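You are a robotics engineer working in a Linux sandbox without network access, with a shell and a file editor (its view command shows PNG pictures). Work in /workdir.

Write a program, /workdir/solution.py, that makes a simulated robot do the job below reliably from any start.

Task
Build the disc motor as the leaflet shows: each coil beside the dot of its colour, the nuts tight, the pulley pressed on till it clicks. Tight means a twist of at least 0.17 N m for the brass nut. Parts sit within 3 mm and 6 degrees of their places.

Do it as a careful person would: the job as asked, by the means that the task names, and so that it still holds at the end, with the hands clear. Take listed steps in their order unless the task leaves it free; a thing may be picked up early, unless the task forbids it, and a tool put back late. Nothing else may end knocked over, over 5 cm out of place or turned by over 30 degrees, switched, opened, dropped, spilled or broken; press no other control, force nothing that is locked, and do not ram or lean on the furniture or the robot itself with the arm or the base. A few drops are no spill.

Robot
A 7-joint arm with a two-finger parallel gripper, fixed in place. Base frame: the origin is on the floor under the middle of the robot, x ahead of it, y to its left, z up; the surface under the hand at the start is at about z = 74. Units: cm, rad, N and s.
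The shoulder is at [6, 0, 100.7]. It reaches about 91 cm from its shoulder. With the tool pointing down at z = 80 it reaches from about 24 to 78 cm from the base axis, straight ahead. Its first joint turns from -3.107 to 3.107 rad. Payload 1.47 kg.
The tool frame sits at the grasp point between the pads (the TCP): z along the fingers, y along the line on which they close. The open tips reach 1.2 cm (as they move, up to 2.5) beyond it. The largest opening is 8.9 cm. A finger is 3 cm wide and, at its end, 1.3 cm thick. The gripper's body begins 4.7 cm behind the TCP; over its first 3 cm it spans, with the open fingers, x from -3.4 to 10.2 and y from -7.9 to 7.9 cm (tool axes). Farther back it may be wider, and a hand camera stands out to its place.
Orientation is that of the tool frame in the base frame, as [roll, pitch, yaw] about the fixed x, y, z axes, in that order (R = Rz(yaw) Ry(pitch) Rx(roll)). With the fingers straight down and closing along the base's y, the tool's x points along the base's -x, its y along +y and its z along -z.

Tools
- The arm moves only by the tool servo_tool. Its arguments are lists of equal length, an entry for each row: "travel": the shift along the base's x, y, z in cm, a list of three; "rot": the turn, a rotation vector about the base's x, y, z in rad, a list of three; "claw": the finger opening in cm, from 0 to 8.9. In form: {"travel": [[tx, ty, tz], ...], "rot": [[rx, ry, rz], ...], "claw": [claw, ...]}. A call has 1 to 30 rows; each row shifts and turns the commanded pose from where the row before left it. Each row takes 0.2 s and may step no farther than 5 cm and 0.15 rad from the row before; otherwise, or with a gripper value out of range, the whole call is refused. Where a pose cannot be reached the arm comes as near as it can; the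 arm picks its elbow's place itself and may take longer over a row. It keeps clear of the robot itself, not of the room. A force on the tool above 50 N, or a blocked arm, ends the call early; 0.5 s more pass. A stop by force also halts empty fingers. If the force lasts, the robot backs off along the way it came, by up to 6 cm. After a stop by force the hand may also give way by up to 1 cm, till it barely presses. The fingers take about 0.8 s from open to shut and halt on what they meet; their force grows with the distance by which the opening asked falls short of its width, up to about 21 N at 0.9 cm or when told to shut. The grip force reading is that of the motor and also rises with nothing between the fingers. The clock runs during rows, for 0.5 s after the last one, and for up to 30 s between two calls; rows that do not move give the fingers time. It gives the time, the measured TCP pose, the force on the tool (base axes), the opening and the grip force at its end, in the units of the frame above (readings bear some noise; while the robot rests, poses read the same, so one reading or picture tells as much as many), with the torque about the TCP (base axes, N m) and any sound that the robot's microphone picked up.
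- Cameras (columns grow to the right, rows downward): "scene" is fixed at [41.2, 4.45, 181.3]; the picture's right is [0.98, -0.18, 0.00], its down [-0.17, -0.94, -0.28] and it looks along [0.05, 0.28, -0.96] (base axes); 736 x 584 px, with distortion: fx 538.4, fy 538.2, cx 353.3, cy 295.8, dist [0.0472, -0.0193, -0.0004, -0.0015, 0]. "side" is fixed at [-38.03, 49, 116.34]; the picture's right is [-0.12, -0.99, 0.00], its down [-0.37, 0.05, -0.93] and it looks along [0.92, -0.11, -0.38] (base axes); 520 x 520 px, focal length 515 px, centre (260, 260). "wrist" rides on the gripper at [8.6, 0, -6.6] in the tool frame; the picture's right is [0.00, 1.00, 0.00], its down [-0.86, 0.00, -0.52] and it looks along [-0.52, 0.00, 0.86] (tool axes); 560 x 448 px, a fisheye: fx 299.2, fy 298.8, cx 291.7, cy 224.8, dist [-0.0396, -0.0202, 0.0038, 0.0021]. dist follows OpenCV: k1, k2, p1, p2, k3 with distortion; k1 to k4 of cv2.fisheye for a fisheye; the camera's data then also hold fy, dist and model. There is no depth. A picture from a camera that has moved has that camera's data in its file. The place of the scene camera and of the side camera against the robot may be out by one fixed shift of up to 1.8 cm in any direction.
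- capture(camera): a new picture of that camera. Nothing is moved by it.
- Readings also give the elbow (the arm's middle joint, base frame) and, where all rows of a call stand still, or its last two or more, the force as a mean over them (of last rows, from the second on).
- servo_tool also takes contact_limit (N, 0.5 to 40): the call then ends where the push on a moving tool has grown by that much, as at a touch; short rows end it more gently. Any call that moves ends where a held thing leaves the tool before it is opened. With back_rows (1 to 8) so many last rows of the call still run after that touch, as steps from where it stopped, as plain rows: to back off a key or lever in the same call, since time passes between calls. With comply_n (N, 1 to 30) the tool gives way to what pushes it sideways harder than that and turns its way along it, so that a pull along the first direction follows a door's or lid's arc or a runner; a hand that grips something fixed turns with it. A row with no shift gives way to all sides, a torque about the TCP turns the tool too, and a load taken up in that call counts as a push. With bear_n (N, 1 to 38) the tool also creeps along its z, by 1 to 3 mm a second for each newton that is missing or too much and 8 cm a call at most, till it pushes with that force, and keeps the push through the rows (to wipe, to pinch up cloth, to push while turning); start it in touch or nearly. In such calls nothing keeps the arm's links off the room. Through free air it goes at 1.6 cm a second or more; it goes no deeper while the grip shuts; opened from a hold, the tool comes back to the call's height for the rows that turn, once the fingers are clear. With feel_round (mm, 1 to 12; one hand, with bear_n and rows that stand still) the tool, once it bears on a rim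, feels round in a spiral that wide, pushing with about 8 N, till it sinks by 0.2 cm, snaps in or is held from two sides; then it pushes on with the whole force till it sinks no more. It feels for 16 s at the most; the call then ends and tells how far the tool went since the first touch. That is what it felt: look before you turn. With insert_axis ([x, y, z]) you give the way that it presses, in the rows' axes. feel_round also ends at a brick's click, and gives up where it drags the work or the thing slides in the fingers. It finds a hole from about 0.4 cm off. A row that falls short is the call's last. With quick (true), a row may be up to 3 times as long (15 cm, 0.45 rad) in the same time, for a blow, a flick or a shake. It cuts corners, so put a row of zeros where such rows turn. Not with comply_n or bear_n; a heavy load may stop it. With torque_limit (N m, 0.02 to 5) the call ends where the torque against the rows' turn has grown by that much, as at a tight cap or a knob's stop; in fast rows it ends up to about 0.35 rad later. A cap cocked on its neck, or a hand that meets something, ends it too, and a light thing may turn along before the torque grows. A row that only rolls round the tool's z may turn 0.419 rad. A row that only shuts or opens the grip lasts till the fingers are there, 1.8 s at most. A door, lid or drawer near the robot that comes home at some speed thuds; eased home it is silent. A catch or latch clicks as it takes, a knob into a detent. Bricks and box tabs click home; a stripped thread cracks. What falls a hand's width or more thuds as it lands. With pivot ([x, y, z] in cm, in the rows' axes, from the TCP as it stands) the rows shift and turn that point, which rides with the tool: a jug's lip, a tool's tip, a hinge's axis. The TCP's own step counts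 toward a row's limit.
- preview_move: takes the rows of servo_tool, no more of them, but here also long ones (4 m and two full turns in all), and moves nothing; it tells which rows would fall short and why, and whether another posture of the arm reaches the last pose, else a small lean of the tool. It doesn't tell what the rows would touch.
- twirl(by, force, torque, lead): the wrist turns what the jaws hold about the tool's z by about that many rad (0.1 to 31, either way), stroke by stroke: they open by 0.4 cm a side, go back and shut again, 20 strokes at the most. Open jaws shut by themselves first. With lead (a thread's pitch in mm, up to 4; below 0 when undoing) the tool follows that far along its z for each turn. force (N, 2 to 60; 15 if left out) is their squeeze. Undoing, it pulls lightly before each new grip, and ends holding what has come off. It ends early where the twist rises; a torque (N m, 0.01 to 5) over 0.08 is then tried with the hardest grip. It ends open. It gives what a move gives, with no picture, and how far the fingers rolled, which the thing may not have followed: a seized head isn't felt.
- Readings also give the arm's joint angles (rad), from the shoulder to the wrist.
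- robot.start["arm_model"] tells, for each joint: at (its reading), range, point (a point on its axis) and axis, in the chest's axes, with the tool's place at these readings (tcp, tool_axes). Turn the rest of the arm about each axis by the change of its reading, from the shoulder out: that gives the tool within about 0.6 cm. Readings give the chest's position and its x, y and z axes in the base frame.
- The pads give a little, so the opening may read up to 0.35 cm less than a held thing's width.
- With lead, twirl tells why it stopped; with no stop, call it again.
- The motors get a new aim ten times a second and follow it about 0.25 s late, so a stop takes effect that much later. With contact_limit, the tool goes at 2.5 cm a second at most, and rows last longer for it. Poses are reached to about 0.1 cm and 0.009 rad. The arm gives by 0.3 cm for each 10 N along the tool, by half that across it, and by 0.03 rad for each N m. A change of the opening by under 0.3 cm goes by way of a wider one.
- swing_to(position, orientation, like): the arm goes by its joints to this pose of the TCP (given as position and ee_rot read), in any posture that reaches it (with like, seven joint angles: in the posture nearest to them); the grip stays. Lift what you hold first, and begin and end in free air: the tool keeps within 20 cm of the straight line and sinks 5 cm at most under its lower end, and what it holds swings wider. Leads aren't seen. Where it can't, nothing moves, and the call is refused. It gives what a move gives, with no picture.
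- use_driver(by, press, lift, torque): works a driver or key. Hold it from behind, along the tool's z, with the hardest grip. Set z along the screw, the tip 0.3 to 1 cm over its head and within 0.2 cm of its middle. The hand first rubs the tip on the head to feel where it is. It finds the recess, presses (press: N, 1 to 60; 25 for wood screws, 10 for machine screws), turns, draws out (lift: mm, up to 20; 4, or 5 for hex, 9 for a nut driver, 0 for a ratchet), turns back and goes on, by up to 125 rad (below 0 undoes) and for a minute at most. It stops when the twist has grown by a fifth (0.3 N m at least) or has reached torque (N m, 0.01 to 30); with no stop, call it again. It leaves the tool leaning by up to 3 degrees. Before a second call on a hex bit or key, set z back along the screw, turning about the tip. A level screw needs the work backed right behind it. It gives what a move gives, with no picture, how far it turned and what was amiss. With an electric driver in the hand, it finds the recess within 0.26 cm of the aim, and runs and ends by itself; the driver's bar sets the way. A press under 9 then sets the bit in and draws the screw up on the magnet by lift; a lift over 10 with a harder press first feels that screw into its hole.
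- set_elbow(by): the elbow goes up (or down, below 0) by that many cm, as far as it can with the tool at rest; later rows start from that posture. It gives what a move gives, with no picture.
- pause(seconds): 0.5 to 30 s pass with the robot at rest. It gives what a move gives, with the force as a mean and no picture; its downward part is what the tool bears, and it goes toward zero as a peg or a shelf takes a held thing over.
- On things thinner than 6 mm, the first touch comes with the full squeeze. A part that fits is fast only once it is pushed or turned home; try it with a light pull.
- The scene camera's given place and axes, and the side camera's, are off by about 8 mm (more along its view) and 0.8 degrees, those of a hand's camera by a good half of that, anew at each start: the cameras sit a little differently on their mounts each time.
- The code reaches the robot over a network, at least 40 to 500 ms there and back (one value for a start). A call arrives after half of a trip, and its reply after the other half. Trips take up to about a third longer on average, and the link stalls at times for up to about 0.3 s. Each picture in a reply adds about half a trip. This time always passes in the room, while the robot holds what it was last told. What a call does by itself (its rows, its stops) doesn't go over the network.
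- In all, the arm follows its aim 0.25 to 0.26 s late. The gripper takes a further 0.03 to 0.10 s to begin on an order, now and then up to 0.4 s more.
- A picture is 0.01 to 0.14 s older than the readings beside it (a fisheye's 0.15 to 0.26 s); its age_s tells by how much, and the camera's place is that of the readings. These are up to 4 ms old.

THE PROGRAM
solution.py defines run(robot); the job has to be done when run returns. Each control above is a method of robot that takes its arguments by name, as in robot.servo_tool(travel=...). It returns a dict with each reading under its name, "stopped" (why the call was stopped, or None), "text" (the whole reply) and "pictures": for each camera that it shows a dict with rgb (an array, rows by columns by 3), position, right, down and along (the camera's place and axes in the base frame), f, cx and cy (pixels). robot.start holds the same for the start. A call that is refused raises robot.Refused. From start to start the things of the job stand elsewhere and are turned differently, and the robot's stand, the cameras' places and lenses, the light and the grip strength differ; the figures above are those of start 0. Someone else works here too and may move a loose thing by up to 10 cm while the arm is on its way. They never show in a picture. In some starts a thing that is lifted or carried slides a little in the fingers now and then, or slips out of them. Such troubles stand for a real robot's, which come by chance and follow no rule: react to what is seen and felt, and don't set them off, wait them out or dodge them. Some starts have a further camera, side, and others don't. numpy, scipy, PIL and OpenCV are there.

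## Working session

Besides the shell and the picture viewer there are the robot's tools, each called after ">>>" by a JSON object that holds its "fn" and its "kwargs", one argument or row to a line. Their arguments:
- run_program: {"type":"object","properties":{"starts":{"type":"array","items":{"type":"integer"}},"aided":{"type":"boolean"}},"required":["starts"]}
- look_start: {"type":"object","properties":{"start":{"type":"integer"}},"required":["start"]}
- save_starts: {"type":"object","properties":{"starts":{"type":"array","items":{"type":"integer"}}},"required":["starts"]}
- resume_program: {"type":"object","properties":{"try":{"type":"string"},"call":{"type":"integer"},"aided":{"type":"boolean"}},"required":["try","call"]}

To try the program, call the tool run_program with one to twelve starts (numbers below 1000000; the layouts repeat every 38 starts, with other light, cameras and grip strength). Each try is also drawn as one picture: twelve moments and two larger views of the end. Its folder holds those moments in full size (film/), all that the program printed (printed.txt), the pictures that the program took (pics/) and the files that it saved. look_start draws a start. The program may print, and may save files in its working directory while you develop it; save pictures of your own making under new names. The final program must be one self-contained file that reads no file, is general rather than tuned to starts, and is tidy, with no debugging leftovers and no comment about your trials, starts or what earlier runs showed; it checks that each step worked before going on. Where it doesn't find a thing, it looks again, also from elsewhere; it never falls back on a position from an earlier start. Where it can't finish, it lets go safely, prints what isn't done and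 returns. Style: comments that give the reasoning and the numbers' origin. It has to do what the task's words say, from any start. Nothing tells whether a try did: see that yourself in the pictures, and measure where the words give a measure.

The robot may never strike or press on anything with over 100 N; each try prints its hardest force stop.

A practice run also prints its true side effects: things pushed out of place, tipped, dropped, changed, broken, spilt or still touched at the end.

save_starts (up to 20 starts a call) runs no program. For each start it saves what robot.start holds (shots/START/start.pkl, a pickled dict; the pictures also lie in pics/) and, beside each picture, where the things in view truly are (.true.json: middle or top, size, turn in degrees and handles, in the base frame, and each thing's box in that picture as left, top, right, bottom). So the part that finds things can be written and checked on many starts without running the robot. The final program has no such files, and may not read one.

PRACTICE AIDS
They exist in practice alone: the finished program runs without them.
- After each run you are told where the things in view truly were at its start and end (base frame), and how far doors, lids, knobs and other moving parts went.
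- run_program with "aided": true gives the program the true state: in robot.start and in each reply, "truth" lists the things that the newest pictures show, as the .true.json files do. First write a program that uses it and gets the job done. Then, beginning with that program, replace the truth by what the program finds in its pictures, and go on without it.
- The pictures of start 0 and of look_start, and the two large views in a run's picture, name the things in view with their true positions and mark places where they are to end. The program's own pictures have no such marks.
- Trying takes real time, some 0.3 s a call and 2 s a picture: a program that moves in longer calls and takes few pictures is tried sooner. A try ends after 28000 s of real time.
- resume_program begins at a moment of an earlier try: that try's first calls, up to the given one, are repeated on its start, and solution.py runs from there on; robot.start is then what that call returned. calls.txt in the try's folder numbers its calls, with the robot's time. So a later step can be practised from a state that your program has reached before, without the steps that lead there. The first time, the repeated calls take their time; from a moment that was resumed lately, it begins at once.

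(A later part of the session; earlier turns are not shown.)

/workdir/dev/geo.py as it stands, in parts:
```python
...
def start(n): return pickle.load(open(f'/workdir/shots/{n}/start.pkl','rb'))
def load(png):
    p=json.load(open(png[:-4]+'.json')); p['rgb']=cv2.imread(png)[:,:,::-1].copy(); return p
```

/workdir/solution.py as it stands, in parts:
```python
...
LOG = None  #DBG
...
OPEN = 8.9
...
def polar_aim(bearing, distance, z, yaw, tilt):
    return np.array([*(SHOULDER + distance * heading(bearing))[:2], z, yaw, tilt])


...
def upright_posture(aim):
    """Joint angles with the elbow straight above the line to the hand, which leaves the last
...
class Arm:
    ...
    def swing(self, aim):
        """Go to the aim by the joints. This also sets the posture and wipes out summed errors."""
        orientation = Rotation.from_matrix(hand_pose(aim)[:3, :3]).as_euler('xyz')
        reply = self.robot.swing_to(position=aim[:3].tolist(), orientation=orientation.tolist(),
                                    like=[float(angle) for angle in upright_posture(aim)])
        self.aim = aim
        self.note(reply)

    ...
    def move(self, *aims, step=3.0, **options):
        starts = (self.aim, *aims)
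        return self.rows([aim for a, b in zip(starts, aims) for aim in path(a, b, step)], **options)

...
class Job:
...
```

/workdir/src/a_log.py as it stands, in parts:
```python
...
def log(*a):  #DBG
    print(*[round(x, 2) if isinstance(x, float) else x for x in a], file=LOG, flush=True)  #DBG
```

View /workdir/v/a.png

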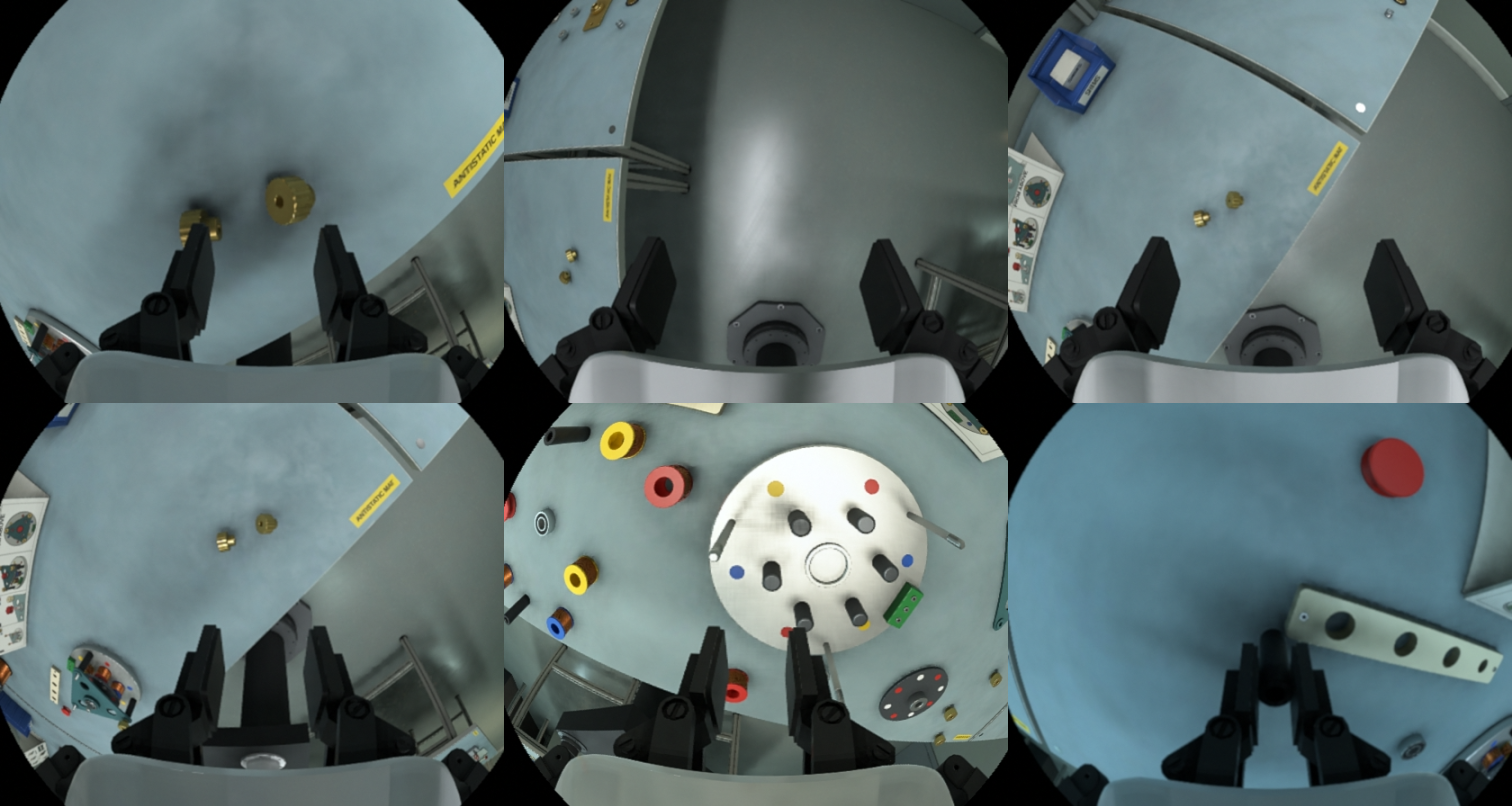

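```bash
cd /workdir && sed -n '655,672p' runs/011_start0/log.txt | cut -c1-150 | grep -v '^find'; grep -n ' 71[0-4]\.\| 70[0-9]\.' runs/011_start0/calls.txt | cut -c1-300; head -3 runs/011_start0/calls.txt | cut -c1-300; python3 - <<'EOF'
import re,glob,numpy as np
for f in sorted(glob.glob('/workdir/runs/011_*/log.txt')):
    L=open(f).read().split('\n')
    for i,l in enumerate(L):
        if l.startswith('travel'):
            m=re.search(r'e \[(.*?)\] \[(.*?)\].*q \[(.*?)\]',L[i+1])
            e=np.array(m[1].split(),float);r=np.array(m[2].split(),float)
            if np.linalg.norm(e)>0.35 or np.linalg.norm(r)>2: print(f[-16:-8],l,e,r,m[3])
EOF
```

```text
   sleeve  [38.09 24.19 75.77] 40.18 138.08
   sleeve  [51.26 28.49 75.77] 53.48 138.08
   sleeve  [40.95 37.75 75.77] 51.44 138.08
   plate  [43.43 30.14 80.97] 48.06 138.08
   bearing  [43.43 30.14 81.37] 48.06 138.08
   nut  [38.09 24.19 81.67] 40.18 138.08
   leaflet  [67.13 40.55 73.97] 73.35 -46.14
   rack  [38.24 53.73 73.97] 62.66 134.97
   pulley  [27.02 58.11 73.97] 61.8 0.0
   nut  [68.82 -6.17 73.97] 63.12 0.0
   nut  [ 69.43 -12.6   73.97] 64.67 0.0
SEAT nut None
PICK nut None [68.82 -6.17 73.97]
plan nut [ 3.66  1.85 -0.1   0.    3.9 ]
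travel [68.82 -6.17 80.2  -0.1   0.  ] z 80.2
    706.8 [60.17 35.43 87.79] e [ 4.81 -2.23 -0.01] [-1.7 -1.1 -5.3] F [ 0.3  0.4 -0.3] g 4.88 q [-0.89 -0.41]  
    711.4 [74.01 -8.56 80.28] e [ 5.19 -2.39  0.08] [-2.9  0.4 -4.7] F [-0.1  0.1 -0.5] g 4.88 q [-0.87 -0.29]  
    713.2 [68.76 -6.14 80.2 ] e [-0.06  0.03 -0.  ] [-0.4 -0.2 -0.2] F [-0.4  0.2  0.5] g 4.88 q [-0.    0.01]  
380:380 706.8 s servo_tool
381:381 711.4 s servo_tool
382:382 713.2 s swing_to
383:383 714.4 s pause
384:384 714.5 s capture
1 2.2 s servo_tool
2 5.8 s swing_to
3 6.9 s pause
1_start0 travel [25.74 47.63 79.44  1.18  0.  ] z 79.44 [ 4.51 -2.63  1.09] [ -0.5  -1.3 -29.3] -1.56  0.99
1_start0 travel [42.43 25.8  83.3  -0.13 -0.  ] z 82.27 [ 0.09 -0.27  0.25] [0.2 0.  0.3] -0.33  0.69
1_start0 travel [68.83 -6.14 80.2  -0.1   0.  ] z 80.2 [-15.47  22.1    4.49] [   0.2    0.6 -198.3]  1.75 -3.06
1_start0 travel [68.82 -6.17 80.2  -0.1   0.  ] z 80.2 [ 4.81 -2.23 -0.01] [-1.7 -1.1 -5.3] -0.89 -0.41
_start18 travel [80.19  8.6  80.29  0.12  0.2 ] z 84.79 [-20.8   28.35   5.77] [  14.2    9.5 -223.8]  1.57 -3.06
_start18 travel [24.73 60.4  79.85  1.27  0.  ] z 79.85 [19.23 -9.25  4.29] [-2.000e-01 -5.000e-01 -2.361e+02]  1.61 -3.06
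_start25 travel [62.88 39.86 79.48  0.91  0.  ] z 79.48 [-1.45 -3.54  3.01] [  0.1   0.3 -65.5] -1.57  0.83
_start25 travel [58.81 20.63 90.02 -1.43  0.2 ] z 90.99 [-8.16 28.74  0.94] [  0.   -0.3 166.5] -0.2   0.63
```

```bash
cd /workdir && grep '^    ' runs/011_start0/log.txt | awk 'NR<=38 && NR%2==1 || NR>=36 && NR<=40' | cut -c1-150 | sed 's/F \[[^]]*\]//'; echo; sed -n '625,652p' runs/011_start0/log.txt | grep '^    ' | awk 'NR%2==1'| cut -c1-150| sed 's/F \[[^]]*\]//'; python3 - <<'EOF'
import pickle
s=pickle.load(open('/workdir/shots/0/start.pkl','rb'))
for j in s['arm_model']['joints'] if 'joints' in s['arm_model'] else s['arm_model'].items(): print(j)
EOF
```

```text
    5.8 [ 55.63 -33.82 102.94] e [ 0.01 -0.09 -0.06] [-0.1 -0.1 -0.2]  g 8.86 q [-0.06 -0.  ]  
    9.9 [ 42.06 -12.4  102.83] e [ 0.18  0.1  -0.17] [-0.  -0.2  0.2]  g 8.86 q [ 0.06 -0.05]  
    14.1 [ 65.69  -4.29 103.29] e [-0.15  0.11  0.29] [-0.   0.2  0. ]  g 8.86 q [0.2  0.01]  
    17.7 [ 43.27   7.   103.04] e [-0.06 -0.11  0.04] [-0.1 -0.  -0.4]  g 8.86 q [ 0.21 -0.19]  
    21.1 [ 59.63  26.19 103.14] e [-0.39  0.09  0.14] [ 0.1  0.5 -0.1]  g 8.86 q [0.47 0.04]  
    24.7 [ 34.51  24.65 102.87] e [-0.26 -0.18 -0.13] [-0.   0.2 -0.1]  g 8.86 q [ 0.34 -0.32]  
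    28.1 [ 39.95  49.51 102.94] e [ 0.22 -0.11 -0.06] [-0.2 -0.  -0.4]  g 8.86 q [0.72 0.07]  
    32.3 [ 18.86  36.06 103.22] e [0.36 0.18 0.22] [ 0.2  0.3 -0.4]  g 8.86 q [ 0.48 -0.46]  
    36.5 [ 10.43  59.95 103.15] e [0.03 0.11 0.15] [ 0.1  0.1 -0.4]  g 8.86 q [1.08 0.15]  
    40.5 [ -1.08  37.36 103.1 ] e [0.03 0.03 0.1 ] [ 0.1  0.2 -0.3]  g 8.86 q [ 0.39 -0.36]  
    45.0 [-17.58  52.48 103.21] e [ 2.52 -1.54  0.21] [ 0.1  0.  -3. ]  g 8.86 q [-0.33  0.02]  
    52.6 [ 40.17  23.84 102.91] e [ 2.55 -1.43 -0.09] [ 0.3  0.4 -2.9]  g 8.86 q [-0.61  0.47]  
    55.4 [40.11 23.84 90.86] e [ 2.49 -1.43 -0.14] [-0.1  0.3 -3.1]  g 8.86 q [-0.69  0.64]  
    59.0 [47.23 24.15 90.83] e [ 2.46 -1.29 -0.17] [ 0.1 -0.5 -3.2]  g 8.86 q [-1.53 -0.75]  
    62.8 [46.71 29.16 91.01] e [ 2.47 -1.4   0.01] [ 1.3 -0.2 -2.5]  g 8.86 q [-1.6  -1.63]  
    68.2 [46.68 29.21 90.94] e [ 2.44 -1.35 -0.06] [-1.4 -0.8 -2.4]  g 8.86 q [-1.89  0.33]  
    71.9 [41.77 30.94 90.99] e [ 2.4  -1.27 -0.01] [-0.2  0.5 -3.1]  g 8.86 q [-1.75  1.52]  
    75.7 [46.53 29.19 90.9 ] e [ 2.29 -1.37 -0.1 ] [-0.3  1.8 -2.7]  g 8.86 q [-2.    2.45]  
    111.1 [30.25 45.   80.53] e [ 4.51 -2.63  1.09] [ -0.5  -1.3 -29.3]  g 5.2 q [-1.56  0.99]  
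    114.6 [25.73 47.58 79.35] e [-0.01 -0.05 -0.09] [-0. -0. -0.]  g 5.2 q [0.02 0.01]  
    115.7 [25.75 47.58 79.4 ] e [ 0.01 -0.05 -0.04] [-0.1 -0.1 -0. ]  g 5.2 q [0.02 0.01]  
    117.8 [25.59 47.64 77.14] e [-0.11  0.02  0.05] [-0.1 -0.1 -0. ]  g 4.19 q [0.02 0.02]  
    119.1 [25.61 47.62 77.14] e [-0.09  0.    0.05] [-0.1 -0.1  0.2]  g 2.77 q [0.02 0.01]  

    670.3 [ 31.17  28.11 102.76] e [-0.14 -0.24 -0.24] [-0.1  0.2  0.1]  g 8.88 q [ 0.34 -0.33]  
    674.0 [ 32.93  53.95 102.92] e [-0.09  0.38 -0.08] [ 0.   0.  -0.3]  g 8.88 q [0.74 0.1 ]  
    677.5 [ 13.44  37.1  102.84] e [-0.31 -0.1  -0.16] [ 0.3 -0.  -0.4]  g 8.88 q [ 0.5  -0.46]  
    681.1 [  2.78  59.83 102.8 ] e [ 0.17 -0.07 -0.2 ] [ 0.2  0.5 -0.6]  g 8.88 q [1.13 0.16]  
    686.4 [ -6.14  35.99 102.83] e [-0.25 -0.1  -0.17] [-0.   0.1 -0. ]  g 8.88 q [ 0.06 -0.05]  
    690.5 [-21.9   47.87 103.03] e [ 4.99 -2.31  0.03] [ 0.1 -0.1 -6.3]  g 8.88 q [-0.79  0.15]  
('at', [1.61897, -0.74421, -1.11073, 2.1499, -0.66131, 1.41948, -2.38272])
('range', [[-3.05433, 3.05433], [-2.02458, 2.05949], [-3.05433, 3.05433], [-0.05236, 3.15905], [-3.05433, 3.05433], [-1.65806, 3.10669], [-3.05433, 3.05433]])
('point', [[6.0, 0.0, 0.0], [6.0, 0.0, 0.0], [6.96, -19.83, 21.55], [11.57, -17.89, 23.13], [40.11, 2.56, 24.01], [40.11, 2.56, 24.01], [45.63, 7.78, 14.31]])
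('axis', [[0.0, 0.0, 1.0], [-0.9988, -0.0482, 0.0], [0.0326, -0.6767, 0.7356], [-0.4752, 0.637, 0.607], [0.7181, 0.6794, -0.1508], [-0.6873, 0.7264, -0.0001], [0.0, -0.0001, -1.0]])
('slides', [False, False, False, False, False, False, False])
('tcp', [45.63, 7.78, -0.67])
('tool_axes', [[-1.0, 0.0011, 0.0], [0.0011, 1.0, -0.0001], [0.0, -0.0001, -1.0]])
```

```bash
cd /workdir && cp solution.py /tmp/sol_keep.py && cat src/*.py > solution.py && cat >> solution.py <<'EOF'

def run(robot):
    global LOG, DUMP; LOG = open('log.txt', 'w'); DUMP = open('looks.pkl', 'wb')
    job = Job(robot); arm = job.arm
    bearings = job.middle + np.radians(np.linspace(-75, 75, 11))
    aims = [polar_aim(b, (60, 38)[i % 2], 103, b, 0.543) for i, b in enumerate(bearings)]
    robot.servo_tool(travel=[[0, 0, max(0, 106 - arm.hand[2, 3]) / 8]] * 8, rot=[[0, 0, 0]] * 8, claw=[OPEN] * 8)
    arm.swing(aims[0])
    for aim in aims[1:]:
        arm.move(aim, step=4.5)
        log(np.array(arm.reply['joint angles']), np.array(upright_posture(aim)), arm.reply['elbow'])
        if np.linalg.norm(arm.hand[:3, 3] - aim[:3]) > 0.8: log(arm.reply['text'], arm.reply.keys())
    for b, r, z, roll in ((1.5, 60, 103, 0), (0.8, 45, 100, 0), (0.8, 45, 88, 2.7), (-0.2, 68, 88, 0), (0.7, 35, 88, -2.7), (1.6, 60, 88, 2), (-0.3, 60, 88, 2), (-0.3, 32, 88, 2), (1.2, 32, 88, 2)):
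        try:
            arm.swing(polar_aim(b, r, z, b + roll, 0))
            log(np.array(arm.reply['joint angles']), np.array(upright_posture(arm.aim)))
        except robot.Refused as e: log('refused', e, b, r)
    log(arm.reply['text'])
EOF
```

```text
(no output)
```

>>> {"fn": "run_program", "kwargs": {
  "starts": [0],
  "aided": true
}}

```text
start 0: the program ran to its end; ended at 61 s after 21 calls; force stops 0; side effects: none; picture: runs/012_start0/film.png
truly, at the start (base frame, cm): stator plate middle [43.4, 30.1, 78.5], turned 138.0 degrees; red pole coil middle [30.1, 24.2, 75.2], turned 144.0 degrees; yellow pole coil middle [17.2, 34.6, 75.2], turned -85.0 degrees; blue pole coil middle [13.8, 53.8, 75.2], turned 131.0 degrees; red pole coil middle [36.9, 43.8, 75.2], turned -67.0 degrees; yellow pole coil middle [22.2, 43.1, 75.2], turned -129.0 degrees; blue pole coil middle [11.7, 45.5, 75.2], turned -49.0 degrees; ball bearing middle [25.7, 47.6, 74.6], turned -57.0 degrees; ball bearing middle [39.7, 70.2, 74.6], turned 21.0 degrees; motor shaft middle [43.3, 48.6, 78.2], turned -45.0 degrees; rotor disc middle [52.8, 6.4, 75.0], turned -50.0 degrees; spacer sleeve middle [60.8, 36.8, 76.6], turned 150.0 degrees; spacer sleeve middle [55.3, 37.9, 76.6], turned -70.0 degrees; spacer sleeve middle [37.3, 59.5, 76.6], turned 110.0 degrees; bearing plate middle [68.4, 18.0, 74.6], turned 43.0 degrees; brass nut middle [62.6, 0.0, 75.0], turned -31.0 degrees
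truly, at the end (base frame, cm): stator plate middle [43.4, 30.1, 78.5], turned 138.0 degrees; red pole coil middle [30.1, 24.2, 75.2], turned 144.0 degrees; yellow pole coil middle [17.2, 34.6, 75.2], turned -85.0 degrees; blue pole coil middle [13.8, 53.8, 75.2], turned 131.0 degrees; red pole coil middle [36.9, 43.8, 75.2], turned -67.0 degrees; yellow pole coil middle [22.2, 43.1, 75.2], turned -129.0 degrees; blue pole coil middle [11.7, 45.5, 75.2], turned -49.0 degrees; ball bearing middle [25.7, 47.6, 74.6], turned -57.0 degrees; ball bearing middle [39.7, 70.2, 74.6], turned 21.0 degrees; motor shaft middle [43.3, 48.6, 78.2], turned -45.0 degrees; rotor disc middle [52.8, 6.4, 75.0], turned -50.0 degrees; spacer sleeve middle [60.8, 36.8, 76.6], turned 150.0 degrees; spacer sleeve middle [55.3, 37.9, 76.6], turned -70.0 degrees; spacer sleeve middle [37.3, 59.5, 76.6], turned 110.0 degrees; bearing plate middle [68.4, 18.0, 74.6], turned 43.0 degrees; brass nut middle [62.6, 0.0, 75.0], turned -31.0 degrees
```

```bash
cd /workdir && cut -c1-330 runs/012_start0/log.txt | sed 's/F \[[^]]*\]//' | cut -c1-300
```

```text
    5.7 [ 55.59 -33.72 102.99] e [-0.03  0.01 -0.01] [-0.1 -0.3 -0.1]  g 8.86 q [-0.04  0.  ]  
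    7.9 [ 41.93 -12.38 102.71] e [ 0.05  0.12 -0.29] [ 0.  -0.  -0.1]  g 8.86 q [ 0.07 -0.06]  
[-0.41 -0.74  0.07  2.7   0.08  0.64 -0.06] [-0.34 -0.74  0.    2.7   0.    0.64  0.  ] [-8.67, 6.64, 125.81]
    10.0 [ 65.82  -4.22 103.23] e [-0.02  0.18  0.23] [-0.1  0.2 -0.2]  g 8.86 q [0.21 0.03]  
[-0.28  0.06  0.21  2.   -0.03  0.54  0.03] [-0.07  0.06  0.    2.01  0.    0.53  0.  ] [12.89, -0.79, 129.57]
    12.1 [ 43.28   7.1  103.07] e [-0.05 -0.01  0.07] [-0.2 -0.4  0.4]  g 8.86 q [ 0.19 -0.18]  
[-0.02 -0.76  0.19  2.69  0.24  0.66 -0.18] [ 0.19 -0.74  0.    2.7   0.    0.64  0.  ] [-10.44, 1.25, 125.35]
    14.2 [ 59.64  26.26 103.1 ] e [-0.38  0.16  0.1 ] [-0.  -0.  -0.3]  g 8.86 q [0.45 0.04]  
[ 0.02  0.05  0.45  2.02 -0.05  0.54  0.04] [0.45 0.06 0.   2.01 0.   0.53 0.  ] [12.14, 2.27, 129.67]
    16.9 [ 34.53  24.67 102.9 ] e [-0.24 -0.16 -0.1 ] [ 0.2  0.2 -0.1]  g 8.86 q [ 0.34 -0.32]  
[ 0.34 -0.8   0.34  2.69  0.43  0.7  -0.32] [ 0.71 -0.74  0.    2.7   0.    0.64 -0.  ] [-11.15, -3.89, 124.52]
    19.7 [ 39.95  49.47 102.86] e [ 0.22 -0.15 -0.14] [ 0.3 -0.1 -0.3]  g 8.86 q [0.73 0.06]  
[ 0.25  0.08  0.73  2.01 -0.09  0.53  0.06] [0.97 0.06 0.   2.01 0.   0.53 0.  ] [11.09, 4.86, 129.68]
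    21.9 [ 18.77  35.99 103.16] e [0.27 0.11 0.16] [-0.  -0.1 -0.7]  g 8.86 q [ 0.48 -0.44]  
[ 0.69 -0.82  0.48  2.66  0.59  0.76 -0.44] [ 1.24 -0.74  0.    2.7   0.    0.64  0.  ] [-9.71, -10.06, 123.65]
    24.1 [ 10.41  59.95 103.11] e [0.01 0.11 0.11] [-0.2  0.2 -0.4]  g 8.86 q [1.08 0.15]  
[ 0.45  0.13  1.08  2.   -0.21  0.55  0.15] [1.5  0.06 0.   2.01 0.   0.53 0.  ] [9.66, 7.13, 129.62]
    27.6 [ -1.09  37.42 103.1 ] e [0.02 0.09 0.1 ] [ 0.  -0.1 -0.3]  g 8.86 q [ 0.38 -0.34]  
[ 1.34 -0.79  0.38  2.67  0.46  0.71 -0.34] [ 1.76 -0.74  0.    2.7   0.    0.64  0.  ] [0.21, -16.45, 125.09]
    30.5 [-17.69  52.58 103.21] e [ 2.41 -1.44  0.21] [ 0.2 -0.  -2.9]  g 8.86 q [-0.33  0.02]  
[ 2.32 -0.02 -0.33  2.09 -0.02  0.53  0.02] [2.02 0.06 0.   2.01 0.   0.53 0.  ] [4.39, 4.24, 130.13]
clock: 30.5
position: [-17.69, 52.58, 103.21]
ee_rot: [3.14, -0.545, 1.993]
force: [-0.7, 0.5, -0.1]
wrist_torque: [0.03, 0.0, 0.01]
finger_gap: 8.86
finger_force: 0.0
joint angles: [2.323, -0.021, -0.328, 2.093, -0.019, 0.525, 0.016]
elbow: [4.39, 4.24, 130.13]
out of reach, approached as far as the arm can: row 7 (row 7: the arm would meet the robot's body; short by 2.7 cm and 0.035 rad)
joints allow a turn about the tool's z of: [2.967, -2.967]
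chest position: [-0.01, -0.01, 100.69]
chest axes: [[1.0, 0.0001, 0.0], [-0.0001, 1.0, 0.0], [0.0, 0.0, 1.0]] dict_keys(['stopped', 'text', 'clock', 'position', 'ee_rot', 'force', 'wrist_torque', 'finger_gap', 'finger_force', 'joint angles', 'elbow', 'out of reach, approached as far as the arm can', "joints allow a turn about the tool's 
    33.1 [ 10.14  59.86 103.  ] e [-0.1   0.01  0.  ] [ 0.2 -0.1  0.5]  g 8.86 q [-0.02 -0.01]  
[ 1.51  0.45 -0.02  1.27  0.01  1.42 -0.01] [1.5  0.45 0.   1.27 0.   1.43 0.  ]
    35.5 [37.25 32.38 99.99] e [-0.1   0.1  -0.01] [-0.1  0.3  0.1]  g 8.86 q [-0.13  0.01]  
[ 0.94 -0.08 -0.13  2.04 -0.01  1.19  0.01] [ 0.8  -0.09  0.    2.04  0.    1.19  0.  ]
    40.1 [37.37 32.27 88.  ] e [ 0.02 -0.01  0.  ] [-0.3 -0.3 -0.3]  g 8.86 q [-0.09 -2.7 ]  
[ 0.89  0.05 -0.09  2.25  0.    0.84 -2.7 ] [ 0.8   0.05  0.    2.25  0.    0.84 -2.7 ]
    44.0 [ 72.66 -13.57  88.02] e [ 0.02 -0.06  0.02] [ 0.4 -0.1  0.1]  g 8.86 q [ 0. -0.]  
[-0.2   0.85  0.    1.04  0.    1.25 -0.  ] [-0.2   0.85  0.    1.04  0.    1.25  0.  ]
    47.8 [32.77 22.5  88.02] e [ 0.   -0.05  0.02] [ 0.2 -0.1  0.2]  g 8.86 q [0.04 2.68]  
[ 0.66 -0.28  0.04  2.6   0.02  0.82  2.68] [ 0.7  -0.28  0.    2.6   0.    0.82  2.7 ]
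    53.8 [ 4.31 60.02 87.98] e [ 0.06  0.05 -0.02] [-0.5 -0.2  0. ]  g 8.86 q [ 0.09 -1.97]  
[ 1.52  0.52  0.09  1.59 -0.06  1.04 -1.97] [ 1.6   0.52  0.    1.59  0.    1.03 -2.  ]
    56.7 [ 63.37 -17.78  88.07] e [ 0.05 -0.05  0.07] [ 0.2 -0.2 -0. ]  g 8.86 q [-0.02 -2.01]  
[-0.28  0.52 -0.02  1.59  0.02  1.03 -2.01] [-0.3   0.52  0.    1.59  0.    1.03 -2.  ]
    58.8 [36.57 -9.46 88.03] e [-0.   -0.    0.03] [ 0.  -0.4  0.1]  g 8.86 q [-0.03 -1.99]  
[-0.27 -0.39 -0.03  2.69 -0.01  0.84 -1.99] [-0.3  -0.39  0.    2.69  0.    0.84 -2.  ]
    61.3 [17.59 29.8  88.06] e [-0.01 -0.03  0.06] [-0.3 -0.   0.4]  g 8.86 q [ 0.03 -2.02]  
[ 1.17 -0.39  0.03  2.69  0.01  0.84 -2.02] [ 1.2  -0.39  0.    2.69  0.    0.84 -2.  ]
clock: 61.3
position: [17.59, 29.8, 88.06]
ee_rot: [-3.139, 0.0, -3.079]
force: [0.5, -0.3, -0.5]
wrist_torque: [-0.02, 0.03, -0.04]
finger_gap: 8.86
finger_force: 0.0
joint angles: [1.173, -0.391, 0.028, 2.691, 0.014, 0.843, -2.016]
elbow: [3.24, -5.89, 129.98]
chest position: [-0.01, -0.01, 100.69]
chest axes: [[1.0, 0.0001, 0.0], [-0.0001, 1.0, 0.0], [0.0, 0.0, 1.0]]
```

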